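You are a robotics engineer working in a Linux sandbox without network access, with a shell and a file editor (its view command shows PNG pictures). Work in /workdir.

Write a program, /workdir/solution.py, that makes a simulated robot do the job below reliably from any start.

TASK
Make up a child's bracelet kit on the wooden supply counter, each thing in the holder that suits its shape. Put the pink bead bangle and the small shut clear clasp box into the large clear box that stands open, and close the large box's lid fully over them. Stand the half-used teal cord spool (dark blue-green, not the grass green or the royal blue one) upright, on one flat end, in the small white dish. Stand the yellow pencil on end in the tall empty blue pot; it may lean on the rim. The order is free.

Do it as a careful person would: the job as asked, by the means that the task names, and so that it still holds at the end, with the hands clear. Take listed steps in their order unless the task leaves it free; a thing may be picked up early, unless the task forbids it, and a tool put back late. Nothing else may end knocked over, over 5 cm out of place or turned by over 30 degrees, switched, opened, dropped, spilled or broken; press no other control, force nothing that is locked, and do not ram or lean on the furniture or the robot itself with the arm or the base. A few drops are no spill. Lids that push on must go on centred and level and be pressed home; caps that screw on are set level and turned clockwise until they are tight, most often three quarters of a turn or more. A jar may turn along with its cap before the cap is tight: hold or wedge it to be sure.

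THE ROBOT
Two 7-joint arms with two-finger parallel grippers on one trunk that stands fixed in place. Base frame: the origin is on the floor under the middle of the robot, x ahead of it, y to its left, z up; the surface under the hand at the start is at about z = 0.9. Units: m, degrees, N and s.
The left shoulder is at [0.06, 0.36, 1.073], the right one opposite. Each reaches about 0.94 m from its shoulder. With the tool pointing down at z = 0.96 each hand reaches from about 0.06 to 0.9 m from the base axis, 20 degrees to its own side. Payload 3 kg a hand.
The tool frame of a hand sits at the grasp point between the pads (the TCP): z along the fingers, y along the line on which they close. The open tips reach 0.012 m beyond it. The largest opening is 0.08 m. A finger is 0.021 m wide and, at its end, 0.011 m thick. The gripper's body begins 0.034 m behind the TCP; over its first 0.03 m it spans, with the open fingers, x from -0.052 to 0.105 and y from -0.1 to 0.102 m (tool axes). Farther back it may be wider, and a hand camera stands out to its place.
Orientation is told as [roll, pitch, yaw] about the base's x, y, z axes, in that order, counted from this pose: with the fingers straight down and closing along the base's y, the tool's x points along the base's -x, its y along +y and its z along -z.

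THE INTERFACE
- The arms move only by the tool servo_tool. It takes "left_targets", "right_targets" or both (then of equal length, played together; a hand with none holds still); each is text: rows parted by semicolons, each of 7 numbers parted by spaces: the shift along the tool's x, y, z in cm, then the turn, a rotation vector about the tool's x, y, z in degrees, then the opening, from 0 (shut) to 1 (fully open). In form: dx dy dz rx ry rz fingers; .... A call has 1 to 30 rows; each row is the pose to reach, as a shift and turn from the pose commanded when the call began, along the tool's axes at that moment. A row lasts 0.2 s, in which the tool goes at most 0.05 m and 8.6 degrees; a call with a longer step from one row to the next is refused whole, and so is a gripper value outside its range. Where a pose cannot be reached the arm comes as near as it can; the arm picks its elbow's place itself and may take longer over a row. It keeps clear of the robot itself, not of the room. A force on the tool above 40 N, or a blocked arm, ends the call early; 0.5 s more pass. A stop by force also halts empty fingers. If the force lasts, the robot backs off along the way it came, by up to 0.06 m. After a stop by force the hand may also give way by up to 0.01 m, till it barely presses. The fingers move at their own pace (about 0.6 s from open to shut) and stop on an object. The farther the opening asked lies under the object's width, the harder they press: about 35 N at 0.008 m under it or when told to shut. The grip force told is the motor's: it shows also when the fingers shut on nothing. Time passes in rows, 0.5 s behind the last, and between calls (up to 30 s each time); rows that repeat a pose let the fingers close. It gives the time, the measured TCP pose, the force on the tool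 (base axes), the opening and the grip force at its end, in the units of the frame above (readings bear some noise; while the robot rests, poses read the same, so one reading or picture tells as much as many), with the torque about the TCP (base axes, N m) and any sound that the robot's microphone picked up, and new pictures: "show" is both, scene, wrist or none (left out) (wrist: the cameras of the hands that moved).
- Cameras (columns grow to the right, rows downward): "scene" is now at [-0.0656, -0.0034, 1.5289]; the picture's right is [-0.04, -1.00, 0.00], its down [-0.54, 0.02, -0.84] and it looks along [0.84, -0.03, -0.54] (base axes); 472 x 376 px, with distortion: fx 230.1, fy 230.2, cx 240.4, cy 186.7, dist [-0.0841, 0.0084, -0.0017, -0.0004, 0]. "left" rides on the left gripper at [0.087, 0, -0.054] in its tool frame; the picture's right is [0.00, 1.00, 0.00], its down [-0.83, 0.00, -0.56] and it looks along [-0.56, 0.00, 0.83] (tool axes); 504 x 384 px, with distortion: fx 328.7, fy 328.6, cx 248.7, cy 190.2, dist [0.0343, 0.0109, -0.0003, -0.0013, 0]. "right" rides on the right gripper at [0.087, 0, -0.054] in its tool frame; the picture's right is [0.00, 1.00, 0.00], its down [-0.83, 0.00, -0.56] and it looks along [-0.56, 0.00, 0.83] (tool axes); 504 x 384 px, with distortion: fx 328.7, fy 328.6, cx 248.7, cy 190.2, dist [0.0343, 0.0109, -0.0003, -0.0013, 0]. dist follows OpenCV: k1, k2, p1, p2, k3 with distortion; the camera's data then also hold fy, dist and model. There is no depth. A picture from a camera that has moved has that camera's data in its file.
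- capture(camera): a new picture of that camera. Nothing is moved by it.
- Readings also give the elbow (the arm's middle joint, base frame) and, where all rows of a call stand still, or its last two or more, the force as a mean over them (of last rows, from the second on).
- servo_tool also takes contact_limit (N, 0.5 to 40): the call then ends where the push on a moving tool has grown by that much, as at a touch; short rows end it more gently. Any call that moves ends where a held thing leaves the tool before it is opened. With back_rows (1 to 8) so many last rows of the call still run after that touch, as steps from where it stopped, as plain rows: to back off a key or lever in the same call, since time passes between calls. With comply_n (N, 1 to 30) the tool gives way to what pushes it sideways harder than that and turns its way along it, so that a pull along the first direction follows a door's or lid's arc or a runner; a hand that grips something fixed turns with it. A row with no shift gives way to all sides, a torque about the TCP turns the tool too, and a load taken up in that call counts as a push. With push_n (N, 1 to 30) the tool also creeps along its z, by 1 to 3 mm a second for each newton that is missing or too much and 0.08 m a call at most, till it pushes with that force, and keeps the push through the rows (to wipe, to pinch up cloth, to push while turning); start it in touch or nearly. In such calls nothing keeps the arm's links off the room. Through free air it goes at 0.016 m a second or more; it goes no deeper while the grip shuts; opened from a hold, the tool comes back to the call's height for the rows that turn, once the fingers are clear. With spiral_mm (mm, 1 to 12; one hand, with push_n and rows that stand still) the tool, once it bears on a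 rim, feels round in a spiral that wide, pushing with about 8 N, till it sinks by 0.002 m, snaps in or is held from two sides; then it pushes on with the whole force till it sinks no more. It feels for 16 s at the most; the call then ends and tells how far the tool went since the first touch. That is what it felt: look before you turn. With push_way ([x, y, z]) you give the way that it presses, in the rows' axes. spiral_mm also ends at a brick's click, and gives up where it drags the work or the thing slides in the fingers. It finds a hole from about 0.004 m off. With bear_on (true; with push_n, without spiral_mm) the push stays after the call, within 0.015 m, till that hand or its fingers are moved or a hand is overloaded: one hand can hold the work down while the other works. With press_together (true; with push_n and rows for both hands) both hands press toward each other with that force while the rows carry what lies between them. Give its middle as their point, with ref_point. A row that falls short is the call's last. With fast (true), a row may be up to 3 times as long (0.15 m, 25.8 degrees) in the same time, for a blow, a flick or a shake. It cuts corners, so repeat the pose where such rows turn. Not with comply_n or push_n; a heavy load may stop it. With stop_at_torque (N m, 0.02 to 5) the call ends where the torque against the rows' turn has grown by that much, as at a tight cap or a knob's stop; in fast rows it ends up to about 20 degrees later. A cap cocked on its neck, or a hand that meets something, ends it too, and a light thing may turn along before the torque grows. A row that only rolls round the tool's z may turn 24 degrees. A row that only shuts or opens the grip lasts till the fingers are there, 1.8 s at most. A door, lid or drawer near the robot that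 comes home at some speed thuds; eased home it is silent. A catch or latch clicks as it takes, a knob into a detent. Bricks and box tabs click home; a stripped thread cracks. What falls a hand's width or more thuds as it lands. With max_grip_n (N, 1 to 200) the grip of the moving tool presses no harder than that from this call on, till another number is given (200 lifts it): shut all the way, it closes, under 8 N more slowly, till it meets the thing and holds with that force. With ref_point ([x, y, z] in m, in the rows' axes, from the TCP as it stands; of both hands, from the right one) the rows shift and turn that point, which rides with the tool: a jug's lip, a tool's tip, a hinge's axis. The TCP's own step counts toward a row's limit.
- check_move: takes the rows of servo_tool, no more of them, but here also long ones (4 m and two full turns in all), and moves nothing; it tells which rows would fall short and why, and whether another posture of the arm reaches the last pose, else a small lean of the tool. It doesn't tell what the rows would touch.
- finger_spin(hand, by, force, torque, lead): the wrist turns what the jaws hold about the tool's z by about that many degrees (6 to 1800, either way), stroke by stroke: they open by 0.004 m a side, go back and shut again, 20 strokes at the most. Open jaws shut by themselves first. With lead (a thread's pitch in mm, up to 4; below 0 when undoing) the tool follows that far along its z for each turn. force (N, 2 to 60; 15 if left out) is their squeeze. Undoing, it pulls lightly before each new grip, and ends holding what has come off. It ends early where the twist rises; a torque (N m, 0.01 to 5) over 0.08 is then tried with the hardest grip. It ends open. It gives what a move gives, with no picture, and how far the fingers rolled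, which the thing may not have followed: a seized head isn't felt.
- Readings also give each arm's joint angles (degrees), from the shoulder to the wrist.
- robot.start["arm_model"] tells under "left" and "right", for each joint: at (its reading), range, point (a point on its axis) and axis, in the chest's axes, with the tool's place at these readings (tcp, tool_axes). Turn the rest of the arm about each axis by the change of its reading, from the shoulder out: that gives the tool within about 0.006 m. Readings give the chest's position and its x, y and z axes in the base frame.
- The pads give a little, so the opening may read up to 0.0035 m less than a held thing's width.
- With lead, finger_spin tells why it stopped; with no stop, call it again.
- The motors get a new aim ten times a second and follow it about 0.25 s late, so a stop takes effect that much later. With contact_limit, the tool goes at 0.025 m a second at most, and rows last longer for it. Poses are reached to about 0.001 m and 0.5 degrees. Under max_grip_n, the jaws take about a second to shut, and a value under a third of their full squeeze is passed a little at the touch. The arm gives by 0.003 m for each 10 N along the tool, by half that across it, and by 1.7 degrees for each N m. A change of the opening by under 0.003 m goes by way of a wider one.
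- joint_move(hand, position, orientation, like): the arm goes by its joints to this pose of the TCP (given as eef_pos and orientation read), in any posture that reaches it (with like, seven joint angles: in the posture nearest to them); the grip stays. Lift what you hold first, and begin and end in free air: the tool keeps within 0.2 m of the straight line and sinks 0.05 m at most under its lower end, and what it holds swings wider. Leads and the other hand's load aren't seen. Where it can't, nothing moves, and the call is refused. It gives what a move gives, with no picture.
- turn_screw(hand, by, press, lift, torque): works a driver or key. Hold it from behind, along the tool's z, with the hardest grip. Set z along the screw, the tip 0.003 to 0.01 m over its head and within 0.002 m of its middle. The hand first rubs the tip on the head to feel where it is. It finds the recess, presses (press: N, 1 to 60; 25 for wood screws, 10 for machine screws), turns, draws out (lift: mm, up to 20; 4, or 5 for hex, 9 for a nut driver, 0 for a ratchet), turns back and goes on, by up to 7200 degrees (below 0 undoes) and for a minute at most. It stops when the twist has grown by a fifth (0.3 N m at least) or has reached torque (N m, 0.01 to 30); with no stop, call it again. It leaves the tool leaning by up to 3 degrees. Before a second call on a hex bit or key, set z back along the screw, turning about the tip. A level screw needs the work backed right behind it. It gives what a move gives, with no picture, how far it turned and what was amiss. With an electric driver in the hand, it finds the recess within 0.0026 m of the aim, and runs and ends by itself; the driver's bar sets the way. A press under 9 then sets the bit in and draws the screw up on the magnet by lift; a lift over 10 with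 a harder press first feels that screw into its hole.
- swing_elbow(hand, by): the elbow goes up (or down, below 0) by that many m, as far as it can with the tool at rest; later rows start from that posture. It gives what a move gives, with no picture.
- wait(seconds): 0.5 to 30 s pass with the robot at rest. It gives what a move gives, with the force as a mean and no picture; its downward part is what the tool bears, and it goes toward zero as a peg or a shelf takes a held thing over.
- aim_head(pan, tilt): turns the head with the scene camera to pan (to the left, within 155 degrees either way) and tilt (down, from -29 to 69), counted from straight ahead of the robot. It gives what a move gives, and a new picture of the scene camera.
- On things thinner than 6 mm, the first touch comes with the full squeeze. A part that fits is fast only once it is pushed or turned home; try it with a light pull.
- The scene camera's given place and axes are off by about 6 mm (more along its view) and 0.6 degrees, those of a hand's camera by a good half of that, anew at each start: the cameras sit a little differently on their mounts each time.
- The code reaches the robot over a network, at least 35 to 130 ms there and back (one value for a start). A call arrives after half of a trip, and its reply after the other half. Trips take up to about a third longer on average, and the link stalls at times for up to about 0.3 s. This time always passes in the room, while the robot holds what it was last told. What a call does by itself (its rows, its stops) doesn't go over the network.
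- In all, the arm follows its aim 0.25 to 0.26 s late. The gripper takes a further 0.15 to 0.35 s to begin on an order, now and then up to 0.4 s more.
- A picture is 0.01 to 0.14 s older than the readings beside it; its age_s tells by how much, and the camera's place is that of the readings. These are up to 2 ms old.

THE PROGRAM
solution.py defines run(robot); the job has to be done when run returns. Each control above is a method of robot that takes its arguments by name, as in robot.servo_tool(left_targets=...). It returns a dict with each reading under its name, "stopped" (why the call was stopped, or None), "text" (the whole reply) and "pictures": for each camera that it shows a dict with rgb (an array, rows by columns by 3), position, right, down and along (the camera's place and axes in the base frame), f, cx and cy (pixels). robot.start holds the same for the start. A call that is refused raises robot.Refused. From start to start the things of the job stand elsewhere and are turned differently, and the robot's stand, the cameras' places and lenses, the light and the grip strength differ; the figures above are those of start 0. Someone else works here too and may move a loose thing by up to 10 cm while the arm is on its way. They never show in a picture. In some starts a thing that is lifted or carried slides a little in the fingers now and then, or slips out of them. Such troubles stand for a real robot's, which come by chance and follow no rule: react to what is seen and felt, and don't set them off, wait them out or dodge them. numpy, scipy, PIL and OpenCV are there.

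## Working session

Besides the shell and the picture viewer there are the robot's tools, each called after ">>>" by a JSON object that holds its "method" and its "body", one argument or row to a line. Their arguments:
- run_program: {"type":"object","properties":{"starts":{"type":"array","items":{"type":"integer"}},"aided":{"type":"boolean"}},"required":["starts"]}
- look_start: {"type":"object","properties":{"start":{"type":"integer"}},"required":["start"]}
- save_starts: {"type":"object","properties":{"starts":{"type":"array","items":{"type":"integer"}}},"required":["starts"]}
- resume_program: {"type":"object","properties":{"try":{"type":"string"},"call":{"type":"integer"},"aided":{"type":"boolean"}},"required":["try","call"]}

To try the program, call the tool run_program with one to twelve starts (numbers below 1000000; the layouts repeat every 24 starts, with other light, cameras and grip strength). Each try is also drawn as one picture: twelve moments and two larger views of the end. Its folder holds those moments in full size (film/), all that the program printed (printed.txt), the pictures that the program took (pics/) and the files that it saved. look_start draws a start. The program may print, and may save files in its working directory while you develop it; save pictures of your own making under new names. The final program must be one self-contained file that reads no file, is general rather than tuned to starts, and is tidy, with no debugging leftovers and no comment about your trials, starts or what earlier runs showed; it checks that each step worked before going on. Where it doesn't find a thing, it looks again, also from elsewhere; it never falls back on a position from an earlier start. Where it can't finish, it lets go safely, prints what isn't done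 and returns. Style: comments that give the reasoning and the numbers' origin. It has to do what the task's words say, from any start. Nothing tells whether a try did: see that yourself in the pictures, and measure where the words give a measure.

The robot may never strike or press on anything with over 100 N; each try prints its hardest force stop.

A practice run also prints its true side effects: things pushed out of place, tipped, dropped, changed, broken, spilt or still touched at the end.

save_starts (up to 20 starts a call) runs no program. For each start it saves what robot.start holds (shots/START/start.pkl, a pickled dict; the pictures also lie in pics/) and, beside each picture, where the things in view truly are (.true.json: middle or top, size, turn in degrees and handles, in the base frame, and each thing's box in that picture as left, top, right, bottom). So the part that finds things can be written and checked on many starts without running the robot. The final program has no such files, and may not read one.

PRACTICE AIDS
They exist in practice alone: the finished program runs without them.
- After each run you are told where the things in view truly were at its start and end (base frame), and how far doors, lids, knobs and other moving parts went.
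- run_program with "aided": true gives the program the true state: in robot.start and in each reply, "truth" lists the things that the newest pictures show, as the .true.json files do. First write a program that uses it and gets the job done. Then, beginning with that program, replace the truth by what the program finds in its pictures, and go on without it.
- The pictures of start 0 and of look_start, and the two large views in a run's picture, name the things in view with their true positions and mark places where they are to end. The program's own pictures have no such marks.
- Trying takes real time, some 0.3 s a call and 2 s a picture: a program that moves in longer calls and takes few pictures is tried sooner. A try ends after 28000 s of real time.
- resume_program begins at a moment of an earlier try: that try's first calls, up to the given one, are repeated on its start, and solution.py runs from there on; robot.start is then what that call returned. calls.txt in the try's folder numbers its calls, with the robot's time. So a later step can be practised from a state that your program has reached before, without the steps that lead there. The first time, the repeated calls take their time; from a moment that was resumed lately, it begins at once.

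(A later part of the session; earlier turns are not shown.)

```bash
cd /workdir; cat src/3_arm.py src/4_sight.py
```

```text
# ------------------------------------------------------------------------------ the arm

# What a hand holds: the thing's own frame in the tool's frame, and its width between the pads.
Hold = namedtuple("Hold", "name frame width")


def hand_boxes(width):
    """The hand as boxes (low corner, high corner) in the tool's frame, the fingers first.

    Measured on side views: a finger is 12 mm thick over its pad and 26 mm at its root.
    """
    tip, root = width / 2 + 0.012, width / 2 + 0.026
    return np.array([[[-0.0105, -tip, -0.010], [0.0105, tip, TIP]],
                     [[-0.012, -root, -0.034], [0.012, root, -0.014]],
                     [[-0.024, -0.104, -0.125], [0.024, 0.104, -0.034]],     # body
                     [[-0.053, -0.020, -0.085], [0.0, 0.020, -0.042]],       # block on its back
                     [[0.0, -0.016, -0.100], [0.112, 0.016, -0.042]],        # camera and stalk
                     [[-0.040, -0.095, -0.160], [0.040, 0.095, -0.112]]])    # wrist's buttons


class Arm:
    """One arm: a rough model to rank poses by, and the calls that move it."""

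    def __init__(self, robot, side):
        self.robot, self.side = robot, side
        model = robot.start["arm_model"][side]
        joints, tcp = np.array(model["point"]), np.array(model["tcp"])
        along = np.array(model["tool_axes"])[2]
        self.shoulder = joints[0] + robot.start["chest position"]
        self.upper = np.linalg.norm(joints[3] - joints[0])
        self.fore = np.linalg.norm(joints[5] - joints[3])
        self.length = (tcp - joints[5]) @ along
        self.offset = np.linalg.norm(tcp - joints[5] - self.length * along)
        # The last joint's range, as the hand's yaw counted from the arm's own heading.
        self.twists = sorted(-np.sign(np.dot(model["axis"][6], along)) * np.array(model["range"][6]))
        self.home = np.array([0.34, np.copysign(0.42, self.shoulder[1]), TABLE + 0.35, 0, 0, 0])
        self.reading = robot.start
        self.aim = self.measured(0.0)            # the commanded pose, which rows count from
        self.opening = self.width
        self.hold = None
        self.trail = []                          # the way by which it last came

    # ---- model

    def heading(self, point):
        return np.degrees(np.arctan2(point[1] - self.shoulder[1], point[0] - self.shoulder[0]))

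    def poses(self, tool):
        """The poses for this frame of the tool: near the wrist's stops there are two."""
        pose = pose_of(tool, self.heading(tool.origin) + np.mean(self.twists))
        twist = pose[3] - self.heading(tool.origin)
        turns = [t for t in (0, 360, -360) if self.twists[0] - 30 < twist + t < self.twists[1] + 30]
        return [pose + [0, 0, 0, t, 0, 0] for t in turns]

    def skeleton(self, pose):
        """With the elbow up: the wrist's two joints, the elbow, the forearm's axis, spare reach."""
        z = axes(pose)[:, 2]
        head = pose[:3] - self.length * z
        forearm = unit(head - self.shoulder)
        for _ in range(2):
            wrist = head - self.offset * unit(forearm - (forearm @ z) * z)
            span = np.linalg.norm(wrist - self.shoulder)
            out = (wrist - self.shoulder) / span
            up = unit(UP - out[2] * out)
            a = (span ** 2 + self.upper ** 2 - self.fore ** 2) / (2 * span)
            elbow = self.shoulder + a * out + np.sqrt(max(self.upper ** 2 - a * a, 0)) * up
            # The elbow sits off the forearm's axis, which so points 12 degrees lower.
            chord = unit(wrist - elbow)
            forearm = unit(chord - 0.21 * unit(up - (up @ chord) * chord))
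        return head, wrist, elbow, forearm, self.upper + self.fore - span

    def strain(self, pose):
        """0 for an easy pose with the hand upright, more near the limits, infinite beyond them."""
        head, wrist, _, forearm, spare = self.skeleton(pose)
        tool, out = axes(pose), head - wrist
        twist = np.degrees(np.arctan2(-out @ tool[:, 1], -out @ tool[:, 0]))
        rough = pose[3] - self.heading(pose)
        twist = rough + wrap(twist - rough)
        over = max(self.twists[0] - twist, twist - self.twists[1])
        bend = np.degrees(np.arccos(np.clip(forearm @ tool[:, 2], -1, 1)))
        # A swing of the elbow makes up for some 25 degrees beyond the last joint's stop;
        # a wrist that is nearly straight would have to flip.
        if not 0.003 < spare < 0.45 or over > 25 or bend < 15:
            return np.inf
        return (2 * max(0, 1 - spare / 0.04) ** 2 + max(0, over + 15) / 15 + max(0, 40 - bend) / 25
                + np.hypot(*pose[4:]) / 60)

    def bars(self, pose):
        """The links as round bars; the forearm carries its wrist by a blade on its inner side."""
        head, wrist, elbow, forearm, _ = self.skeleton(pose)
        z = axes(pose)[:, 2]
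        side = np.copysign(0.075, -self.shoulder[1]) * unit(np.cross(forearm, z))
        return [(pose[:3] - 0.15 * z, pose[:3] - 0.25 * z, 0.048), (head, wrist, 0.056), (wrist, elbow, 0.06),
                (wrist + side, wrist + side - 0.2 * forearm, 0.05)]

    def clearance(self, pose, cloud, width, hold=None, fingers=True):
        """The least distance of hand, wrist, forearm and held thing from a cloud of points.

        The counter counts for all but the fingers and the held thing, which have to touch it.
        """
        tool, boxes = frame_of(pose), hand_boxes(width)
        middle, half = boxes.mean(1), (boxes[:, 1] - boxes[:, 0]) / 2
        heights = pose[2] + middle @ tool.axes[2] - half @ np.abs(tool.axes[2]) - TABLE
        least = heights[2:].min() if heights[0] > -0.002 else heights[0]
        local = tool.local(cloud)
        local = local[np.einsum("ij,ij->i", local, local) < 0.25 ** 2]
        if len(local):
            first = 0 if fingers else 2
            gaps = np.maximum(np.abs(local[:, None] - middle[first:]) - half[first:], 0)
            least = min(least, np.sqrt(np.einsum("ijk,ijk->ij", gaps, gaps).min()))
            if hold:
                offsets = np.abs(hold.frame.local(local) - HALF[hold.name] * UP)
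                if hold.name in ROUND:
                    offsets[:, 0], offsets[:, 1] = np.hypot(offsets[:, 0], offsets[:, 1]), 0
                gaps = np.maximum(offsets - HALF[hold.name], 0)
                least = min(least, np.sqrt(np.einsum("ij,ij->i", gaps, gaps).min()))
        bars = self.bars(pose)
        tall = cloud[cloud[:, 2] > min(bars[0][0][2], bars[1][1][2]) - 0.11]
        for a, b, radius in bars:
            least = min(least, min(a[2], b[2]) - radius - TABLE)
            if len(tall):
                d = tall - a
                d = d - np.clip(d @ (b - a) / ((b - a) @ (b - a)), 0, 1)[:, None] * (b - a)
                least = min(least, np.sqrt(np.einsum("ij,ij->i", d, d).min()) - radius)
        return least

    def fingers(self):
        """The bodies that the hand's own camera cannot see through."""
        half = self.width / 2
        tip = corners((-0.0105, half - 0.002, -0.012), (0.007, half + 0.015, TIP))
        stem = np.vstack([corners((-0.0105, half + 0.008, -0.012), (0.007, half + 0.017, 0)),
                          corners((-0.012, half + 0.012, -0.04), (0.009, half + 0.03, -0.034))])
        return [self.tool.place(body * [1, side, 1]) for body in (tip, stem) for side in (1, -1)]

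    def bodies(self):
        """The bodies that the head's camera cannot see through."""
        ball = corners((-0.8,) * 3, (0.8,) * 3)
        return ([self.tool.place(corners(*box)) for box in hand_boxes(self.width)]
                + [np.vstack([a + radius * ball, b + radius * ball]) for a, b, radius in self.bars(self.aim)])

    # ---- readings and moves

    @property
    def width(self):
        return self.reading[self.side + "_grip_width"]

    @property
    def tool(self):
        turn = Rotation.from_euler("xyz", self.reading[self.side + "_orientation"], degrees=True)
        return Frame(np.array(self.reading[self.side + "_eef_pos"]), turn.as_matrix() @ DOWN)

    def measured(self, near_yaw):
        return pose_of(self.tool, near_yaw)

    def rows(self, poses):
        """The targets' text for these poses, counted from the commanded one."""
        start, turn, rows = frame_of(self.aim), np.zeros(3), []
        for pose in poses:
            # Past half a turn the vector has to grow on, not flip to the short way round.
            short = rotvec(start.axes.T @ axes(pose))
            turn = min(short, short - 360 * unit(short), key=lambda v, last=turn: np.linalg.norm(v - last))
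            rows.append([*(100 * start.local(pose[:3])), *turn, np.clip(self.opening / OPENING, 0, 1)])
        return {self.side + "_targets": "; ".join(" ".join(f"{v:.3f}" for v in row) for row in rows)}

    def reaches(self, poses):
        """Whether the robot's own check lets the arm run through these poses."""
        rows = [p for a, b in zip([self.aim] + poses, poses) for p in blend(a, b, 0.5, 45)]
        if len(rows) > 30:
            rows = [rows[i] for i in np.linspace(0, len(rows) - 1, 30).round().astype(int)]
        try:
            return "every row is in reach" in self.robot.check_move(**self.rows(rows))["text"]
        except self.robot.Refused:
            return False

    def move(self, poses, opening=None, stride=0.03, rest=1, **options):
        """Runs through the poses; tells whether it got to the last one.

        The arm follows 0.25 s late, so each pose is given twice, lest the corner be cut.
        """
        if opening is not None:
            self.opening = opening
        rows = []
        for a, b in zip([self.aim] + poses, poses):
            rows += blend(a, b, stride, 7.5) + [b]
        rows = rows[:-1] + rows[-1:] * rest
        # 22 rows stay under half a turn; a touch is best felt for in one call of up to 30.
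        calls = int(np.ceil(len(rows) / (30 if "contact_limit" in options else 22)))
        for part in np.array_split(np.array(rows), calls):
            self.reading = self.robot.servo_tool(**self.rows(part), **options)
            if self.reading["stopped"] or "out of reach" in self.reading["text"]:
                nearest = min([self.aim, *part], key=lambda pose: apart(self.measured(pose[3]), pose))
                self.aim = self.measured(nearest[3])
                return False
            # Readings scatter by 1 mm round the commanded pose: going half the way to
            # them keeps our count of it from drifting, without taking on their noise.
            self.aim = (part[-1] + self.measured(part[-1][3])) / 2
        return True

    def follow(self, way, opening=None):
        """Runs along a planned way, more gently with a load."""
        self.trail = [self.aim] + way[:-1]
        return self.move(way, opening, 0.025 if self.hold else 0.035)

    def feel(self, pose, force=3.0):
        """Creeps toward a pose; tells whether it met something on the way.

        The knock at a touch grows with the speed: it goes as slowly as one call allows.
        """
        stride = np.clip(np.linalg.norm(pose[:3] - self.aim[:3]) / 29, 0.0015, 0.003)
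        self.move([pose], stride=stride, rest=0, contact_limit=force)
        return bool(self.reading["stopped"])

    def grip(self, force):
        """Shuts in place; under a force limit the jaws need up to 1.4 s."""
        self.move([self.aim], 0.0, rest=7, max_grip_n=force)

    def set_fingers(self, opening):
        """Brings the empty fingers to an opening in place, and waits till they are there."""
        for _ in range(3):
            self.move([self.aim], opening, rest=3, max_grip_n=200)
            if abs(self.width - opening) < 0.003:
                break


# ----------------------------------------------------------------- where the things are

Shot = namedtuple("Shot", "picture side tool fingers load")
LANDMARKS = ("jar", "bottle", "lamp")     # tall things that are only to be kept clear of


def is_plain(found, least=0.8, shown=0.5):
    """Whether a fit is the thing itself: other things and bare wood match by 0.7 at most."""
    return found.match >= least and found.shown > shown


def around(frame, reach):
    return frame.origin[:2] + [[-reach], [reach]]


class Sight:
    """Takes the pictures, and keeps where each thing was last seen."""

    def __init__(self, robot, arms):
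        self.robot, self.arms = robot, arms
        self.at = {}                      # each thing's frame
        self.unsure = set()               # those that are no longer where they were seen
        self.lid = None                   # how far the large box is open
        self.mounts = {arm.side: [] for arm in arms}
        self.head_shift = np.zeros(3)
        self.wood = np.zeros(ground(COUNTER).shape[:2], bool)

    # ---- pictures

    def shoot(self, arm):
        picture = self.robot.capture(camera=arm.side)["pictures"][arm.side]
        tool, mounts = arm.tool, self.mounts[arm.side]
        # A hand's camera sits some mm off its given place; its own fingertips show by how much.
        if len(mounts) < 5 and (arm.width > OPENING - 0.001 or not mounts):
            tips = fit([View(picture)], FINGERTIPS, tool, [0.013, 0.013, 0.013, 0, 0, 0])
            mounts.append(tips.frame.local(tool.origin))
        # The bangle and the pencil hide next to nothing.
        bulky = arm.hold and arm.hold.name in ("clasp", "spool")
        load = [(tool @ arm.hold.frame).place(hull(arm.hold.name))] if bulky else []
        return Shot(picture, arm.side, tool, arm.fingers(), load)

    def view(self, shot):
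        return View(shot.picture, shot.fingers + shot.load, shot.tool.axes @ np.median(self.mounts[shot.side], 0))

    def head_view(self):
        picture = self.robot.capture(camera="scene")["pictures"]["scene"]
        return View(picture, [body for arm in self.arms for body in arm.bodies()], self.head_shift)

    # ---- what is where

    def knows(self, name):
        return name in self.at and name not in self.unsure

    def is_in(self, name):
        """Whether a thing is in its holder as asked, by where the two were last seen."""
        if not (self.knows(name) and HOLDER[name] in self.at):
            return False
        inside = self.at[HOLDER[name]].inverse @ self.at[name]
        points = inside.place(hull(name))
        foot = points[points[:, 2].argmin()]
        if name == "spool":
            return inside.tilt < 10 and np.hypot(*inside.origin[:2]) < 0.018
        if name == "pencil":
            return abs(inside.axes[2, 0]) > 0.6 and np.hypot(*foot[:2]) < POT_FOOT_R + 0.01
        # Sight is good to 3 mm from close by, and to twice that from afar.
        within = np.abs([points.mean(0)[:2], foot[:2]]) < BOX_INNER + [[-0.005], [0.007]]
        return within.all() and foot[2] < BOX[2] - 0.008

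    def sticks_out(self, name):
        """Whether a thing in the large box leans on its wall and stands over the rim."""
        return HOLDER[name] == "box" and self.at[name].place(hull(name))[:, 2].max() > TABLE + BOX[2] + 0.002

    def covered(self, x, y, radius):
        """The share of a round patch that is not the counter's bare wood."""
        return 1 - self.wood[np.linalg.norm(ground(COUNTER) - [x, y, TABLE], axis=2) < radius].mean()

    def note(self, name, frame):
        """Takes down a thing's place; what it holds has gone along with it."""
        for content in HOLDER:
            if HOLDER[content] == name and self.is_in(content):
                self.at[content] = frame @ self.at[name].inverse @ self.at[content]
        self.at[name] = frame
        self.unsure.discard(name)

    def shape(self, name):
        return SHAPES[name] + (moved(LID, hinge(self.lid)) if name == "box" else [])

    # ---- finding

    def chart(self, shots):
        """Finds all things in pictures of the whole counter."""
        views, head = [self.view(shot) for shot in shots], self.head_view()
        value, seen = sum(view.sample(Part("wood", ground(COUNTER)), 0, 1) for view in views)
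        self.wood = value > 0.4 * seen
        for name in LANDMARKS:
            # Keeping clear of a wrong place does less harm than knowing of none.
            if name not in self.at:
                self.at[name] = search(views + [head], SHAPES[name], COUNTER, YAWS.get(name, [0]))[0].frame
        for name in ("box", "dish", "pot", *HOLDER):
            if not (self.is_settled(name) or self.find(views, name, COUNTER)):
                self.suspect(views, name)
        # What the things to be carried hide will be bare once they have gone.
        for name in filter(self.knows, HOLDER):
            offsets = np.abs(self.at[name].local(ground(COUNTER)))[..., :2]
            self.wood |= (offsets < HALF[name][:2] + HALF[name][2] + 0.015).all(2)
        # The head's camera is the rougher one: it is set right on the pot, which it has to watch.
        if self.knows("pot"):
            found = fit([head], SHAPES["pot"], self.at["pot"], [0.03, 0.03, 0, 0, 0, 0])
            if is_plain(found, 0.7):
                self.head_shift = self.head_shift + self.at["pot"].origin - found.frame.origin

    def suspect(self, views, name):
        """Takes the best of the doubtful fits as a place to keep clear of and to look at closely."""
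        found = search(views, SHAPES[name], COUNTER, YAWS.get(name, [0]))[0]
        if name not in self.at or (name in HOLDER and found.match > 0.6):
            self.at[name] = self.hinged(views, found.frame) if name == "box" else found.frame

    def is_settled(self, name):
        """Whether a thing is in its holder, where it was seen from closer by than a survey gets."""
        return name in HOLDER and self.is_in(name)

    def find(self, views, name, area):
        """Looks for a thing anywhere in an area; tells whether it was found."""
        for found, least in self.guesses(views, name, area):
            if is_plain(found, least, shown=0.7):
                self.note(name, self.hinged(views, found.frame) if name == "box" else found.frame)
                return True
        self.unsure.add(name)
        return False

    def track(self, views, name):
        """Renews a thing's place from views of where it was; tells whether they show it."""
        last, reach = self.at[name], [0.02, 0.02, 0, 0, 0, 12 * (name in YAWS)]
        found = fit(views, self.shape(name), last, reach)
        if name == "pencil":
            # A glint can pass for its ferrule: a change of ends or a shift along it has to fit
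            # clearly better than what was known.  Its yellow part is 6 mm off its middle.
            firm = fit(views, SHAPES[name], last, [0.004, *reach[1:]])
            turned = fit(views, SHAPES[name], firm.frame @ step(x=0.012, yaw=180), [0.006, 0.004, 0, 0, 0, 3])
            found = [firm, turned, found][np.argmax([firm.match, turned.match - 0.025, found.match - 0.05])]
        # Someone else may have moved it by up to 10 cm.  A pencil that was let go may stand or
        # lie, and a box that was only suspected may have its lid on either side.
        if not is_plain(found) or (name in ("pencil", "box") and name in self.unsure):
            return self.find(views, name, around(last, 0.13))
        self.note(name, found.frame)
        return True

    def watch_pot(self, view):
        """Renews the pot's place from the head's view; where an arm hides it, the last one has to do."""
        return rate([view], SHAPES["pot"], self.at["pot"])[1] < 0.6 or self.track([view], "pot")

    def guesses(self, views, name, area):
        """Yields fits of a thing, each with the match that it needs: the freer a fit, the more."""
        if name == "pencil" and "pot" in self.at:
            # It takes two views that agree: from one side it might be lying behind the pot.
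            # Those that have it end on tell nothing.
            telling = [view for view in views if is_plain(self.standing([view]), shown=0.7)]
            if len(telling) > 1:
                yield self.standing(telling), 0.8
            if telling and len(views) == 1:
                return
        fits = search(views, SHAPES[name], area, YAWS.get(name, [0]))
        yield from ((found, 0.8) for found in fits)
        if name == "spool":
            found = search(views, moved(LYING_SPOOL, ON_ITS_SIDE), area, range(0, 180, 15))[0]
            yield found._replace(frame=found.frame @ ON_ITS_SIDE), 0.85
        if name in HOLDER:
            # It may lean on something, by up to the height of the large box.
            reach = [0.025, 0.025, 0.018, 40, 40, 20 * (name in YAWS)]
            for found in fits[:2]:
                found = fit(views, SHAPES[name], found.frame @ step(z=0.018), reach)
                # Depth is told poorly: what seems sunk into the counter is so much nearer.
                sunk = max(TABLE - found.frame.place(hull(name))[:, 2].min(), 0)
                back = views[-1].eye - found.frame.origin
                yield found._replace(frame=step(*back * sunk / back[2]) @ found.frame), 0.95

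    def standing(self, views):
        """The best fit of the pencil with its foot in the pot and its shaft on the rim."""
        pot, frames = fit(views, SHAPES["pot"], self.at["pot"], [0.015, 0.015, 0, 0, 0, 0]).frame, []
        feet = np.vstack([circle(0.024, 0.004, 8), circle(0.042, 0.004, 16)])
        for foot, rim in itertools.product(feet, circle(POT_R - 0.006, POT_H, 48)):
            x, y, z = rim - foot
            turn = rot(z=np.degrees(np.arctan2(y, x))) @ rot(y=-np.degrees(np.arctan2(z, np.hypot(x, y))))
            frames.append(pot @ Frame(foot, turn))
        found = fit(views, SHAFT, best_of(views, SHAFT, frames, 0.003)[1].frame, [0, 0.005, 0.005, 0, 3, 3])
        return found._replace(frame=found.frame @ step(x=PENCIL_L / 2, z=-PENCIL_D / 2))

    def hinged(self, views, box):
        """The large box's frame turned so that the hinge is on its +y side."""
        both = [box, box @ step(yaw=180)]
        if self.lid is not None and self.lid < 90:
            return min(both, key=lambda frame: abs(wrap(frame.yaw - self.at["box"].yaw)))
        # Only beyond upright does the lid stand open by itself.
        options = list(itertools.product(both, range(92, 132, 2)))
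        box, self.lid = options[best_of(views, LID, [frame @ hinge(angle) for frame, angle in options], 0.003)[0]]
        return box

    def read_lid(self, views):
        """Renews the lid's angle; tells whether the views show the lid."""
        angles = [*range(0, 16, 2), *range(60, 172, 2)]
        k, found = best_of(views, LID, [self.at["box"] @ hinge(angle) for angle in angles], 0.003)
        if is_plain(found):
            self.lid = angles[k]
        return is_plain(found)

    def read_hold(self, arm, view):
        """Renews how the held thing sits: between the pads it can slide and turn."""
        hold, tool = arm.hold, arm.tool
        shape, error = moved(HELD[hold.name], hold.frame), 0.008 if hold.name == "pencil" else 0.002
        firm = fit([view], shape, tool, [error, error, error, 2, 2, 2])
        slid = fit([view], shape, tool, [0.012, error, 0.012, 4, 32, 4])
        # One camera tells depth poorly, so a slide is only believed where it fits clearly better.
        if is_plain(slid) and slid.match > firm.match + 0.06:
            shift = tool.inverse @ slid.frame
            if hold.name == "pencil":
                shift = shift._replace(origin=np.zeros(3))      # that much is the head camera's own error
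            arm.hold = hold._replace(frame=shift @ hold.frame)
```

```bash
cd /workdir; cat src/2a_view.py src/2b_shapes.py; cat dev/patch.py; cat dev/lg.sh; cat /tmp/base.py | tail -30; cat /tmp/t9.py
```

```text
# ----------------------------------------------------------------------------- pictures

COLOURS = ("wood", "grey", "pink", "yellow", "teal", "green", "blue", "red", "dark", "haze",
           "not pink", "not yellow", "not blue", "not red")
LINES, WAYS = ("wire", "streak", "edge"), 8     # lines are sorted into this many directions
CHANNEL = ({name: i for i, name in enumerate(COLOURS)}
           | {name: len(COLOURS) + i * WAYS for i, name in enumerate(LINES)})
TURNS = np.float32([(np.cos(a), np.sin(a)) for a in np.arange(WAYS) * np.pi / WAYS])
UNSEEN = 0.25                             # what a hidden point counts: more than a miss, less than a hit


def ramp(value, zero, one):
    return np.clip((value - zero) / (one - zero), 0, 1)


def smooth(image, sigma):
    return cv2.GaussianBlur(image, (0, 0), sigma)


def slope(image, dx, dy):
    return cv2.Sobel(image, cv2.CV_32F, dx, dy) / (8 if dx + dy == 1 else 4)


def ridges(image, sigma):
    """For each direction, how much each pixel lies on a bright line of about this half width."""
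    image = smooth(image, sigma)
    xx, xy, yy = (slope(image, *order) * sigma ** 2 for order in ((2, 0), (1, 1), (0, 2)))
    bends = [(c * c * xx + 2 * c * s * xy + s * s * yy, s * s * xx - 2 * c * s * xy + c * c * yy) for c, s in TURNS]
    return [1 - np.exp(-np.maximum(-across - np.abs(along) - 0.004, 0) / 0.02) for along, across in bends]


def channels(rgb, pixel):
    """How much each pixel, which spans this many m, is of each colour and of each kind of line.

    Colours are logarithms of ratios, counted from the counter's wood in the same picture:
    that takes out the exposure, the colour cast and most of the shade.
    """
    red, light, blue = np.log(rgb.astype(np.float32) + 8).transpose(2, 0, 1)
    u, v = smooth(red - light, 0.7), smooth(blue - light, 0.7)
    woody = (0.02 < u) & (u < 0.35) & (-0.5 < v) & (v < -0.17) & (light > 4.2)
    wood = [np.median(c[woody]) for c in (u, v, light)] if woody.mean() > 0.02 else (0.14, -0.27, 5.2)
    u, v, light = u - wood[0], v - wood[1], light - wood[2]
    haze = v - u                          # white and clear things are bluer than wood; its grain is not
    lit = ramp(light, -2.2, -1.8)
    found = {
        "wood": ramp(np.hypot(u, v), 0.2, 0.1) * ramp(light, -1.1, -0.8),
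        "grey": ramp(haze, 0.1, 0.2) * ramp(np.hypot(u + 0.11, v - 0.2), 0.24, 0.15) * ramp(light, -1.1, -0.8),
        "pink": ramp(u, 0.12, 0.28) * ramp(v, 0.12, 0.25) * ramp(u - v, 0.55, 0.35) * lit,
        "yellow": ramp(v, -0.12, -0.35) * ramp(np.abs(u), 0.3, 0.18) * lit,
        "teal": ramp(u, -0.28, -0.48) * ramp(v, -0.06, 0.06) * ramp(v, 0.5, 0.36) * lit,
        "green": ramp(u, -0.25, -0.45) * ramp(v, 0.02, -0.1) * lit,
        "blue": ramp(v, 0.38, 0.55) * ramp(u, -0.1, -0.25) * lit,
        "red": ramp(u - v, 0.3, 0.55) * ramp(v, 0.05, 0.2) * lit,
        "dark": ramp(light, -0.9, -1.3),
        "haze": ramp(smooth(haze, 1.5), 0.015, 0.05) * ramp(haze, 0.5, 0.4)}
    planes = [1 - found[name[4:]] if name.startswith("not ") else found[name] for name in COLOURS]

    # The rims of the clear boxes show as pale wires 1.5 mm wide, and a far pencil as a streak
    # that is yellower than its ground; other things have edges.
    planes += ridges(haze + 0.5 * light, np.clip(0.0006 / pixel, 1.0, 2.2)) + ridges(-0.5 * v, 1.0)
    steps = [(slope(c, 1, 0), slope(c, 0, 1)) for c in (smooth(0.6 * light, 1.0), smooth(u, 0.8), smooth(v, 0.8))]
    edges = [sum(np.abs(c * y - s * x) - np.abs(c * x + s * y) for x, y in steps) for c, s in TURNS]
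    return planes + [1 - np.exp(-np.maximum(e - 0.008, 0) / 0.05) for e in edges]


class View:
    """A picture made ready to try shapes on.

    hidden: bodies (their corners) that block the view.  shift: how far the camera is known
    to sit from its given place.
    """

    def __init__(self, picture, hidden=(), shift=0.0):
        self.camera, self.eye = picture, np.asarray(picture["position"], float) + shift
        self.axes = np.array([picture["right"], picture["down"], picture["along"]], float)
        self.distance = max(self.eye[2] - TABLE - 0.02, 0.05) / max(-self.axes[2, 2], 0.5)
        covered = np.zeros(picture["rgb"].shape[:2], np.uint8)
        for body in hidden:
            column, row, ahead = self.pixels(body)
            if ahead.sum() > 2:
                hull = cv2.convexHull(np.column_stack([column, row])[ahead].astype(np.int32))
                cv2.fillConvexPoly(covered, hull, 1)
        self.open = cv2.dilate(covered, np.ones((9, 9))) == 0
        self.open[[0, -1]] = self.open[:, [0, -1]] = False
        # Each level has half the size of the last and keeps the best value round each pixel,
        # so that a shape which is laid on only roughly still meets its lines.
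        planes = channels(picture["rgb"], self.distance / picture["f"])
        planes = [(255 * plane * self.open).astype(np.uint8) for plane in planes]
        self.levels = []
        for _ in range(5):
            self.levels.append(np.array(planes))
            planes = [cv2.dilate(plane, np.ones((3, 3)))[::2, ::2] for plane in planes]

    def pixels(self, points):
        """Columns and rows of points, and whether they lie ahead of the camera."""
        x, y, z = (np.float32(self.axes) @ np.float32(points - self.eye).reshape(-1, 3).T).reshape(3, *points.shape[:-1])
        ahead, z = z > 0.01, np.maximum(z, 0.01)
        x, y = x / z, y / z
        # The lens's formula holds only within the picture; its skew terms are under a pixel.
        square = np.minimum(x * x + y * y, 2.5)
        f, cx, cy, k1, k2 = np.float32([*(self.camera[key] for key in ("f", "cx", "cy")), *self.camera["dist"][:2]])
        scale = f * (1 + k1 * square + k2 * square * square)
        return cx + scale * x, cy + scale * y, ahead

    def sample(self, part, slack, distance):
        """A part's channel at its points, and which of them are seen.

        A miss by slack (m) is forgiven, counted at this distance from the camera.
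        """
        level = int(np.clip(np.round(np.log2(slack * self.camera["f"] / distance + 1e-9)), 0, len(self.levels) - 1))
        column, row, seen = self.pixels(part.points)
        index = CHANNEL[part.channel]
        if part.tangents is not None:
            to_column, to_row, _ = self.pixels(part.points + 0.002 * part.tangents)
            index += np.round(np.arctan2(to_row - row, to_column - column) * (WAYS / np.pi)).astype(int) % WAYS
        if part.normals is not None:
            seen &= np.einsum("...i,...i->...", self.eye - part.points, part.normals) > 0
        row, column = (np.clip(v + 0.5, 0, size - 1).astype(int) for v, size in zip((row, column), self.open.shape))
        seen &= self.open[row, column]
        return np.float32([self.levels[level][index, row >> level, column >> level] * seen / 255, seen])


# -------------------------------------------------------------------- fitting of shapes

# A shape is a list of parts: points of a thing at which a channel should show, at a mean of
# "full" in a plain view.  Points on lines have tangents; those seen from one side have normals.
Part = namedtuple("Part", "channel points full weight tangents normals", defaults=(1.0, 1.0, None, None))
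# match: how well what is seen of a shape agrees, about 1 in a plain view.  shown: how much of
# it is seen, from 0.3 for nothing to 1.
Fit = namedtuple("Fit", "frame match shown")


def moved(shape, frame):
    """A shape set into another frame, or into a stack of frames at once."""
    def turned(vectors):
        return None if vectors is None else vectors @ np.swapaxes(frame.axes, -1, -2)
    return [part._replace(points=np.expand_dims(frame.origin, -2) + turned(part.points),
                          tangents=turned(part.tangents), normals=turned(part.normals)) for part in shape]


def rating(shape, tallies):
    """A shape's score and the most that a plain view of the same points would give.

    tallies: for each part, its value and its sightings per point.  The mean over the parts
    is a geometric one, so that no part can make up for a missing one; nor does a part gain
    much beyond its full value.
    """
    total = 0.0
    for part, (value, seen) in zip(shape, tallies):
        means = (np.array([value / part.full, seen]) + 0.1 * UNSEEN) / (seen + 0.1)
        total += part.weight * np.log(0.035 + 1.7 * np.tanh(means / 1.5))
    return np.exp(total / sum(part.weight for part in shape))


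def rate(views, shape, frames, slack=0.0):
    """The rating of a shape at a frame, or at each of a stack of frames."""
    distances = [np.linalg.norm(view.eye - frames.origin.reshape(-1, 3).mean(0)) for view in views]
    return rating(shape, [sum(view.sample(part, slack, d) for view, d in zip(views, distances)).mean(-1)
                          for part in moved(shape, frames)])


def best_of(views, shape, frames, slack):
    """The number of the frame in a list at which a shape fits best, and that fit."""
    scores, shown = rate(views, shape, Frame(*map(np.array, zip(*frames))), slack)
    k = int(np.argmax(scores))
    return k, Fit(frames[k], scores[k] / shown[k], shown[k])


def fit(views, shape, frame, reach, slack=0.0):
    """The best fit of a shape near a frame.

    reach: how far it may be shifted along (m) and turned about (degrees) its own axes.
    The best of many random tries breed the next ones, which scatter less and less.
    """
    views = [view for view in views if rate([view], shape, frame)[1] > 0.38]
    if not views:
        return Fit(frame, 0.0, 0.0)
    # Views from different places disagree by some 2 mm.
    slack = max(slack, 0.002 * (len(views) > 1))
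    random, reach = np.random.default_rng(0), np.asarray(reach, float)
    size = max(np.linalg.norm(part.points, axis=1).max() for part in shape)
    span = max(reach[:3].max(), 0.5 * size * np.radians(reach[3:].max()))
    count = 40 * 2 ** np.count_nonzero(reach)
    tries, scatter = random.uniform(-1, 1, (2 * count, 6)), 0.3
    while True:
        moves = tries * reach
        frames = Frame(frame.place(moves[:, :3]), frame.axes @ Rotation.from_rotvec(moves[:, 3:], True).as_matrix())
        scores, shown = rate(views, shape, frames, max(0.7 * scatter * span, slack))
        best = np.argsort(-scores)[:count // 10]
        if scatter * span < 0.0004:
            k = best[0]
            return Fit(Frame(frames.origin[k], frames.axes[k]), scores[k] / shown[k], shown[k])
        scatter *= 0.62
        children = np.repeat(tries[best], 9, 0)
        tries = np.vstack([tries[best], np.clip(children + random.normal(0, scatter, children.shape), -1, 1)])


CELL = 0.005


def ground(area, edge=0):
    """A grid of points on the counter between two corners, and edge cells more all round."""
    xs, ys = (np.arange(a - edge * CELL, b + edge * CELL, CELL) for a, b in area.T)
    return np.stack(np.meshgrid(xs, ys, [TABLE], indexing="ij"), -1)[:, :, 0]


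def search(views, shape, area, yaws):
    """The best few fits of a shape that stands anywhere in an area of the counter.

    Each channel is charted from above once for each height and direction; a part's tally at
    all places is then a sum of shifted charts.  The peaks are fitted closely.
    """
    edge = int(max(np.hypot(*part.points[:, :2].T).max() for part in shape) / CELL) + 2
    grid = ground(area, edge)
    rows, columns = np.subtract(grid.shape[:2], 2 * edge)

    @functools.cache
    def chart(channel, height, tangent, normal):
        part = Part(channel, grid + height * UP, 1, 1, tangent and np.array(tangent), normal and np.array(normal))
        return sum(view.sample(part, CELL, view.distance) for view in views)

    def tally(part):
        total = 0.0
        for k, point in enumerate(part.points):
            i, j = edge + np.round(point[:2] / CELL).astype(int)
            ways = (v if v is None else tuple(np.round(1.6 * v[k])) for v in (part.tangents, part.normals))
            total += chart(part.channel, round(point[2] / CELL) * CELL, *ways)[:, i:i + rows, j:j + columns]
        return total / len(part.points)

    scores = np.array([rating(shape, map(tally, moved(shape, step(yaw=yaw))))[0] for yaw in yaws])
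    tops = maximum_filter(scores, (len(yaws) // 2 + 1, 7, 7), mode=("wrap", "nearest", "nearest"))
    peaks = np.argwhere((scores == tops) & (scores > 0.75 * scores.max()))
    fits = [fit(views, shape, step(*grid[i + edge, j + edge], yaws[k]), [0.009, 0.009, 0, 0, 0, 12 * (len(yaws) > 1)])
            for k, i, j in peaks[np.argsort(-scores[tuple(peaks.T)])[:6]]]
    return sorted(fits, key=lambda f: -f.match * f.shown)

# ------------------------------------------------------------------- how the things look

def rings(channel, radii, z, count=24, full=1.0, weight=1.0, facing=None):
    """Level circles.  facing: they are seen only from within this angle of straight outward."""
    points = np.vstack([circle(r, h, count) for r, h in np.broadcast(radii, z)])
    out = np.tile(circle(1.0, 0.0, count), (len(points) // count, 1))
    return Part(channel, points, full, weight, np.cross(UP, out) if channel in LINES else None,
                None if facing is None else out * np.cos(np.radians(facing)) + UP * np.sin(np.radians(facing)))


def outline(channel, x, y, heights, count, full=1.0, weight=1.0):
    """Rectangles with these half sizes: a part for each pair of sides."""
    along = [line((0.005 - x, s * y, z), (x - 0.005, s * y, z), count) for s in (1, -1) for z in heights]
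    across = [line((s * x, 0.005 - y, z), (s * x, y - 0.005, z), count) for s in (1, -1) for z in heights]
    return [Part(channel, np.vstack(sides), full, weight, np.tile(way, (len(sides) * count, 1)) if channel in LINES else None)
            for sides, way in ((along, np.eye(3)[0]), (across, np.eye(3)[1]))]


def patch(channel, x, y, z, count=4, full=1.0, weight=1.0):
    points = [(a, b, z) for a in np.linspace(-x, x, count) for b in np.linspace(-y, y, count)]
    return Part(channel, np.array(points), full, weight)


def stroke(channel, a, b, count, full=1.0, weight=1.0):
    """A straight line and its mirror image in y."""
    sides = [line(a, b, count) * [1, s, 1] for s in (1, -1)]
    tangents = np.repeat([unit(side[-1] - side[0]) for side in sides], count, 0)
    return Part(channel, np.vstack(sides), full, weight, tangents if channel in LINES else None)


# The outline of the dark fingertips at full opening, in the tool's frame.
FINGERTIPS = [stroke("edge", (0.0063, 0.042, 0.0116), (0.0063, 0.0482, 0.0116), 10),
              stroke("edge", (0.0063, 0.0502, 0.0096), (0.0063, 0.0502, -0.0019), 10),
              stroke("edge", (0.0033, 0.0487, -0.0039), (-0.0073, 0.0487, -0.0039), 10),
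              stroke("edge", (-0.0103, 0.043, -0.0039), (-0.0103, 0.0467, -0.0039), 10),
              stroke("dark", (0.0063, 0.042, 0.0096), (0.0063, 0.0487, 0.0096), 4),
              stroke("dark", (0.0063, 0.0487, 0.0096), (0.0063, 0.0487, -0.0019), 4)]

# Each thing in its own frame, which lies on its support under its middle.  The sizes were
# fitted to close pictures.
SHAPES = {
    "box": outline("wire", 0.074, 0.054, [0.0013], 14, 0.6) + outline("wire", 0.074, 0.054, [0.0353], 14, 0.6)
           + [patch("wood", 0.06, 0.04, 0.0, full=0.5), patch("haze", 0.06, 0.04, 0.01, full=0.8)],
    "clasp": outline("wire", 0.0333, 0.0213, [0.0013, 0.0093, 0.0131], 7, 0.55)
             + outline("grey", 0.032, 0.02, [0.007], 5, 0.9, 0.4) + outline("wood", 0.045, 0.033, [0.007], 5, 0.8, 0.4)
             + [patch("grey", 0.024, 0.012, 0.012, full=0.7, weight=0.5)],
    "bangle": [rings("pink", RING_R, 0.004, 40, 0.7, 2), rings("not pink", [0.021, 0.037], 0.004),
               rings("wood", 0.01, 0.0, 8, 0.7, 0.5)],
    # Only its cord tells the teal spool from the others; that shows under the flange from aside.
    "spool": [rings("teal", 0.02, [0.012, 0.02], 16, 0.8, 2, -14), rings("grey", 0.02, SPOOL_H, 16),
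              rings("edge", 0.0242, SPOOL_H, full=0.7), rings("edge", 0.0154, SPOOL_H, 16, 0.7, 0.5),
              rings("edge", 0.0235, 0.002, full=0.6, weight=0.5, facing=-20)],
    "dish": [rings("edge", 0.0413, 0.0336, 36, 0.7, 2), rings("grey", [0.012, 0.028, 0.038], 0.0336, 16),
             rings("wood", 0.047, 0.0336, full=0.7), rings("wood", 0.042, 0.0, 16, 0.9, 0.5, -20)],
    "pencil": [stroke("yellow", (-0.058, 0.001, 0.005), (0.07, 0.001, 0.005), 16, 0.9, 2),
               stroke("edge", (-0.058, 0.0038, 0.004), (0.07, 0.0038, 0.004), 12, 0.7),
               stroke("not yellow", (-0.058, 0.009, 0.004), (0.07, 0.009, 0.004), 8),
               stroke("not blue", (-0.058, 0.009, 0.004), (0.07, 0.009, 0.004), 8),
               stroke("grey", (-0.074, 0.001, 0.005), (-0.065, 0.001, 0.005), 4, 0.8, 0.5),
               stroke("yellow", (-0.061, 0.001, 0.005), (-0.053, 0.001, 0.005), 4, 0.9, 0.5),
               stroke("yellow", (0.065, 0.001, 0.005), (0.073, 0.001, 0.005), 4, 0.9, 0.5),
               stroke("not yellow", (0.077, 0.002, 0.004), (0.087, 0.002, 0.004), 4, 0.9, 0.5),
               stroke("wood", (0.089, 0.001, 0.004), (0.097, 0.001, 0.004), 4, 0.8, 0.5)],
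    "pot": [rings("blue", [0.025, 0.053, 0.047, 0.041], [POT_H, POT_H, 0.06, 0.01], 16, weight=2),
            rings("edge", 0.058, POT_H, 36, 0.8), rings("edge", 0.0455, 0.0, 24, 0.8, facing=-15),
            rings("wood", 0.055, 0.0, full=0.8, facing=-20)],
    "jar": [rings("red", [0.012, 0.028], 0.1, 12, weight=2), rings("edge", 0.034, 0.1, full=0.7),
            rings("not red", 0.044, 0.1, full=0.7), rings("haze", 0.033, [0.015, 0.05], 16, 0.8, facing=-25),
            rings("wood", 0.043, 0.0, full=0.8, facing=-25)],
    # The spray bottle by its green label, and the lamp by its foot.
    "bottle": [stroke("edge", (-0.027, 0, 0.095), (-0.022, 0.036, 0.095), 8, 0.8),
               stroke("edge", (-0.025, 0, 0.004), (-0.02, 0.036, 0.004), 8, 0.8),
               stroke("edge", (-0.02, 0.04, 0.015), (-0.02, 0.04, 0.09), 8, 0.8),
               stroke("green", (-0.026, 0.005, 0.012), (-0.022, 0.033, 0.088), 12, 0.5),
               stroke("grey", (-0.022, 0.033, 0.103), (-0.012, 0.005, 0.17), 8),
               stroke("wood", (-0.038, 0, 0), (-0.034, 0.05, 0), 6)],
    "lamp": [rings("grey", [0.03, 0.055, 0.077], 0.015, 16, 0.9, 2), rings("edge", 0.085, 0.012, 36, 0.5),
             rings("wood", 0.1, 0.005, full=0.7)],
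}
# Things in the hand, where no wood need be round them.  The pencil is seen by the head's camera.
HELD = {"clasp": [part for part in SHAPES["clasp"] if part.channel != "wood"],
        "bangle": [rings("pink", [RING_R - 0.002, RING_R + 0.002], 0.004, 40, 0.7, 2), rings("not pink", [0.021, 0.037], 0.004)],
        "spool": [rings("teal", 0.02, [0.007, 0.02, 0.032], 16, 0.8, 2, -14), *SHAPES["spool"][1:]],
        "pencil": [stroke("streak", (-0.01, 0, 0.004), (0.065, 0, 0.004), 16, 0.7)]}
# The spool as it looks on its side, where its x points up, and how it then lies on the counter.
LYING_SPOOL = [stroke("teal", (0.019, 0.006, 0.012), (0.019, 0.006, 0.034), 6, 0.9, 2),
               *(rings("edge", 0.0242, z, full=0.6, facing=0) for z in (0.001, SPOOL_H - 0.001)),
               stroke("edge", (0.004, 0.02, 0.008), (0.004, 0.02, 0.038), 6, 0.6)]
ON_ITS_SIDE = Frame(np.array([SPOOL_H / 2, 0, SPOOL_R]), rot(y=-90))
# The large lid in its hinge's frame: its sides, the label at its middle and its free edge.
LID = (moved([outline("wire", 0.0735, 0.054, [LID_T], 12, 0.5)[1], *outline("edge", 0.0397, 0.018, [LID_T], 8, 0.45, 0.5),
              patch("grey", 0.034, 0.013, LID_T, full=0.7)], step(y=-0.056))
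       + moved([stroke("wire", (-0.068, 0, LID_T), (0.068, 0, LID_T), 12, 0.5)], step(y=-0.1105)))
# The upper half of the pencil, along x from its foot, as it looks from any side.
SHAFT = [Part("yellow", line((0.09, 0, 0), (0.142, 0, 0), 16), 0.9, 2),
         Part("not yellow", np.vstack([circle(0.014, x, 6)[:, ::-1] for x in (0.09, 0.11, 0.13)]), 0.8)]
# The turns at which a thing is looked for; which side of the box has the lid is told later.
YAWS = {"box": range(0, 180, 6), "clasp": range(0, 180, 12), "pencil": range(0, 360, 6), "bottle": range(-80, 100, 20)}


# ======== DEV ONLY: logging; the program itself never reads the truth ========
import pickle, time, traceback
np.set_printoptions(precision=3, suppress=True, linewidth=200)
TN={'box':'card box','clasp':'clasp box','bangle':'bead bangle','spool':'half-used cord spool','dish':'sorting dish','pencil':'pencil','pot':'spare tool pot'}
class D: T={}; now=[]; n=0; t=0; calls=0; lob=0; depth=0
def log(*a): print('%3d %3.0f'%(D.calls,D.t),' '*D.depth,*a,file=open('log.txt','a'))
class Spy:
    def __init__(s,r): s.r=r; s.start=r.start; s.Refused=r.Refused; s.upd(r.start)
    def upd(s,o):
        D.t=o.get('t',D.t)
        if o.get('truth'):
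            D.now=[t['name'] for t in o['truth']]
            for t in o['truth']:
                old=D.T.get(t['name'])
                if old and t['name'] not in('lobster clasp','cord spool','bead','bead tub') and 'size' in t and np.linalg.norm(np.subtract(old['centre'],t['centre']))>0.004 and not any(a.hold and TN[a.hold.name]==t['name'] for a in D.job.arms): log('~~',t['name'],old['centre'],t['centre'],t['yaw'],t['tilt'])
                D.T[t['name']]=t
            lob=[t['tilt'] for t in o['truth'] if t['name']=='lobster clasp']
            if lob and max(lob)>25 and not D.lob: D.lob=1; log('LOBSTER',lob)
    def __getattr__(s,k):
        def f(**kw):
            D.calls+=1
            try: o=getattr(s.r,k)(**kw)
            except s.r.Refused as e: log('REFUSED',k,e); raise
            s.upd(o)
            if k=='servo_tool':
                f=max(np.linalg.norm(o[a+'_ft_force']) for a in('left','right'))
                if o['stopped'] and ('contact_limit' not in kw or f>10 or 'as was asked' not in o['stopped']): log('STOP %.0f N'%f,o['stopped'][:150])
                if 'out of reach' in o['text']: log('OUT OF REACH')
            if k=='check_move' and 'every row is in reach' not in o['text']: log('check_move:',o['text'][:160].replace('\n',' '))
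            for l in o['text'].split('\n'):
                if 'sound' in l or 'hear' in l: log('SOUND',l[:120])
            if k=='capture':
                c=kw['camera']; D.n+=1
                pickle.dump(dict(pic=o['pictures'][c],side=c,T=dict(D.T),now=D.now,at={n:tuple(f) for n,f in D.job.at.items()},lid=D.job.sight.lid,mounts=D.job.sight.mounts,head_shift=D.job.sight.head_shift,
                    arms={a.side:dict(aim=a.aim,tool=tuple(a.tool),width=a.width,hold=a.hold and (a.hold.name,tuple(a.hold.frame),a.hold.width),hidden=a.bodies() if c=='scene' else a.fingers()) for a in D.job.arms}),open('v%02d.pkl'%D.n,'wb'))
            return o
        return f
def err(name,f):
    t=D.T.get(TN.get(name))
    if not t: return '%s yaw %.0f'%(f.origin,f.yaw)
    h=HALF[name][2] if name in HALF else 0
    e=(f.place([0,0,h])-t['centre'])[:2]*1000; a=wrap(f.yaw-t['yaw'],180) if name in YAWS else 0
    return '%serr %.0f %.0f °%.0f tilt %.0f/%d'%('!! ' if np.hypot(*e)>10 or (abs(a)>6 and name!='pencil') else '',*e,a,f.tilt,t['tilt'])
def spy(cls,name,before=None,after=None):
    f=getattr(cls,name)
    def g(s,*a,**k):
        t=time.process_time()
        if before: log(name,before(s,*a,**k))
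        D.depth+=1
        try: r=f(s,*a,**k)
        finally: D.depth-=1
        if after:
            x=after(s,r,*a,**k); dt=time.process_time()-t
            if x is not None: log(name,'->',x,'cpu %.0f'%dt if dt>6 else '')
        return r
    setattr(cls,name,g)
_plain=is_plain
def is_plain(found,least=0.8,shown=0.5):
    D.fit='%.2f(%.2f)'%found[1:]; D.fits=getattr(D,'fits',[])+[D.fit]; return _plain(found,least,shown)
def fits():
    x=' '.join([f for f in getattr(D,'fits',[]) if f[-5:-1]>'0.50'][:7]); D.fits=[]; return x
spy(Sight,'track',after=lambda s,r,v,n:'v%d %s %s %s %s'%(D.n,n,r,fits(),err(n,s.at[n]) if r else 'LOST'))
spy(Sight,'find',after=lambda s,r,v,n,a:'v%d %s %s %s %s'%(D.n,n,r,fits(),err(n,s.at[n]) if r else 'LOST'))
spy(Sight,'chart',after=lambda s,r,v:'lid %s head %s %s '%(s.lid,s.head_shift*1000,fits())+' '.join('%s %s'%(n,s.at[n].origin[:2]) for n in LANDMARKS))
spy(Sight,'read_lid',after=lambda s,r,v:'v%d %s %s %s true %s'%(D.n,r,s.lid,fits(),D.T.get('card box lid',{}).get('now')))
def held(s,r,arm,*a):
    o=D.hold.frame; n=arm.hold.frame
    return 'v%d %s slide %s turn %s %s'%(D.n,fits(),(1000*(n.place(HALF[arm.hold.name][2]*UP)-o.place(HALF[arm.hold.name][2]*UP))).round(),rotvec(n.axes@o.axes.T).round(),err(arm.hold.name,arm.tool@n))
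spy(Sight,'read_hold',after=held)
def took(s,r,arm,grip,pose):
    D.hold=arm.hold; return '%s w %.4f'%(r,arm.width)
spy(Job,'take',after=took)
spy(Job,'choose',after=lambda s,p,n:'%s NOPLAN'%n if not p else '%s %s %s %s'%(n,p.arm.side,'ASIDE'*p.aside,p.pose))
spy(Job,'land',before=lambda s,arm,above,pose,aside:'%s %s'%(pose,'ASIDE'*aside),after=lambda s,r,*a:r)
spy(Job,'seek',before=lambda s,n,a:n)
spy(Job,'survey',before=lambda s:'')
spy(Job,'let_go',before=lambda s,a:'!!')
spy(Job,'swing_lid',before=lambda s,a:a,after=lambda s,r,a:'pressed %s lid %s'%(s.pressed,s.sight.lid))
spy(Job,'make_room',after=lambda s,r:'room %.3f'%s.planner.room('clasp') if s.sight.is_in('clasp') else 'clasp not in')
spy(Job,'first',after=lambda s,r,c:'NONE' if not r[0] else None)
spy(Job,'travel',after=lambda s,r,a,p,*k:None if r else '%s FAILED %s'%(a.side,p))
spy(Job,'still_holds',after=lambda s,r,a:None if r else 'SLIP at %s'%a.aim)
spy(Arm,'feel',after=lambda s,r,p,*k:'%s left %.1f mm'%(r,1000*np.linalg.norm(s.aim[:3]-p[:3])))
spy(Job,'bring',after=lambda s,r,n:None if s.is_done(n) else '!! %s NOT DONE'%n)
def run(robot):
    for k in list(STEPS):
        if ONLY and k not in ONLY: del STEPS[k]
    D.job=Job(Spy(robot)); t=time.process_time()
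    try: D.job.work()
    except Exception: log(traceback.format_exc()); raise
    log('END cpu %.0f'%(time.process_time()-t))
# filtered log: sh dev/lg.sh start maxlines [from]
f=$(ls -d /workdir/runs/*_start$1 | tail -1)
echo "== $f"; cut -c1-175 $f/log.txt | grep -v "track -> v[0-9]* [a-z]* True [0-9.() ]* err" | grep -v "find -> v8 [a-z]* True [0-9.() ]* err" | grep -v "track -> .*\(LOST\|True  \)" | grep -v "feel -> True left [3-6]" | grep -v "read_hold -> v[0-9]* [0-9.() ]* slide .0. 0. 0.. turn .0. 0. 0.. err" | grep -v "\(take\|land\) -> True" | tail -n +${3:-3} | head -${2:-60}
    def feel(self, pose, force=3.0):
        """Creeps toward a pose; tells whether it met something on the way.

        The knock at a touch grows with the speed: it goes as slowly as one call allows.
        """
        stride = np.clip(np.linalg.norm(pose[:3] - self.aim[:3]) / 29, 0.0015, 0.003)
        self.move([pose], stride=stride, rest=0, contact_limit=force)
        return bool(self.reading["stopped"])

    def grip(self, force):
        """Shuts in place; under a force limit the jaws need up to 1.4 s."""
        self.move([self.aim], 0.0, rest=7, max_grip_n=force)

    def set_fingers(self, opening):
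        """Brings the empty fingers to an opening in place, and waits till they are there."""
        for _ in range(3):
            self.move([self.aim], opening, rest=3, max_grip_n=200)
            if abs(self.width - opening) < 0.003:
                break

def begin(robot):
    np.set_printoptions(precision=4,suppress=True)
    s=robot.start; side='left' if s['left_grip_width']<0.02 else 'right'
    a=Arm.__new__(Arm); a.robot=robot; a.side=side; a.reading=s; a.aim=a.measured(0.); a.opening=0.; a.hold=None
    return a
def tell(robot,tag):
    T={t['name']:t for t in robot.capture(camera='scene')['truth']}
    if 'pencil' in T and 'spare tool pot' in T:
        p=T['pencil']; print(tag,(1000*np.subtract(p['centre'],T['spare tool pot']['centre'])).round(),p['foot_top_z'],p['yaw'],p['tilt'])
    else: print(tag,'unseen')
import sys; sys.path.insert(0,'/workdir/dev')
from nv import *
import re
for r in sorted(glob.glob('/workdir/runs/0*_start*')):
    k=int(r.split('/')[-1][:3])
    if k<14 or k==16 or not os.path.exists(r+'/log.txt'): continue
    n=len(glob.glob(r+'/v*.pkl'))
    vs=[get(r,i) for i in range(max(9,n-6),n+1)]
    held=[v for v in vs if v['side']=='scene' and any(a['hold'] and a['hold'].name=='pencil' for a in v['arms'].values())]
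    if not held: continue
    v=held[-1]; a=[a for a in v['arms'].values() if a['hold']][0]
    if a['aim'][2]>1.08: continue
    t=v['T']['pencil']; pot=np.array(v['T']['spare tool pot']['centre']); f=a['tool']@a['hold'].frame
    ax=f.axes[:,0]; c=np.array(t['centre']); mine=f.place([0,0,.004])
    foot=c+ax*0.086-pot; up=-ax; lean=np.degrees(np.arccos(up[2]))
    e=vs[-1]['T']['pencil']; d=np.array(e['centre'])-vs[-1]['T']['spare tool pot']['centre']
    tz=a['tool'].axes[:,2]; ld=np.degrees(np.arctan2(up[1],up[0]))
    print(r[-11:],'FLAT ' if e['centre'][2]<.975 else 'steep','end z %.3f dir %4.0f'%(e['centre'][2],wrap(np.degrees(np.arctan2(d[1],d[0]))-ld)),'| foot r %2.0f dir %4.0f z %.3f lean %2.0f'%(1000*np.hypot(*foot[:2]),wrap(np.degrees(np.arctan2(foot[1],foot[0]))-ld),t['foot_top_z'][0],lean),'hand dir %4.0f'%wrap(np.degrees(np.arctan2(tz[1],tz[0]))-ld),'err',(1000*(c-mine)).round(),'point down' if abs(wrap(t['yaw']-f.yaw))<90 else 'rubber', 'zext %.3f'%(t['foot_top_z'][1]-t['foot_top_z'][0]))
```

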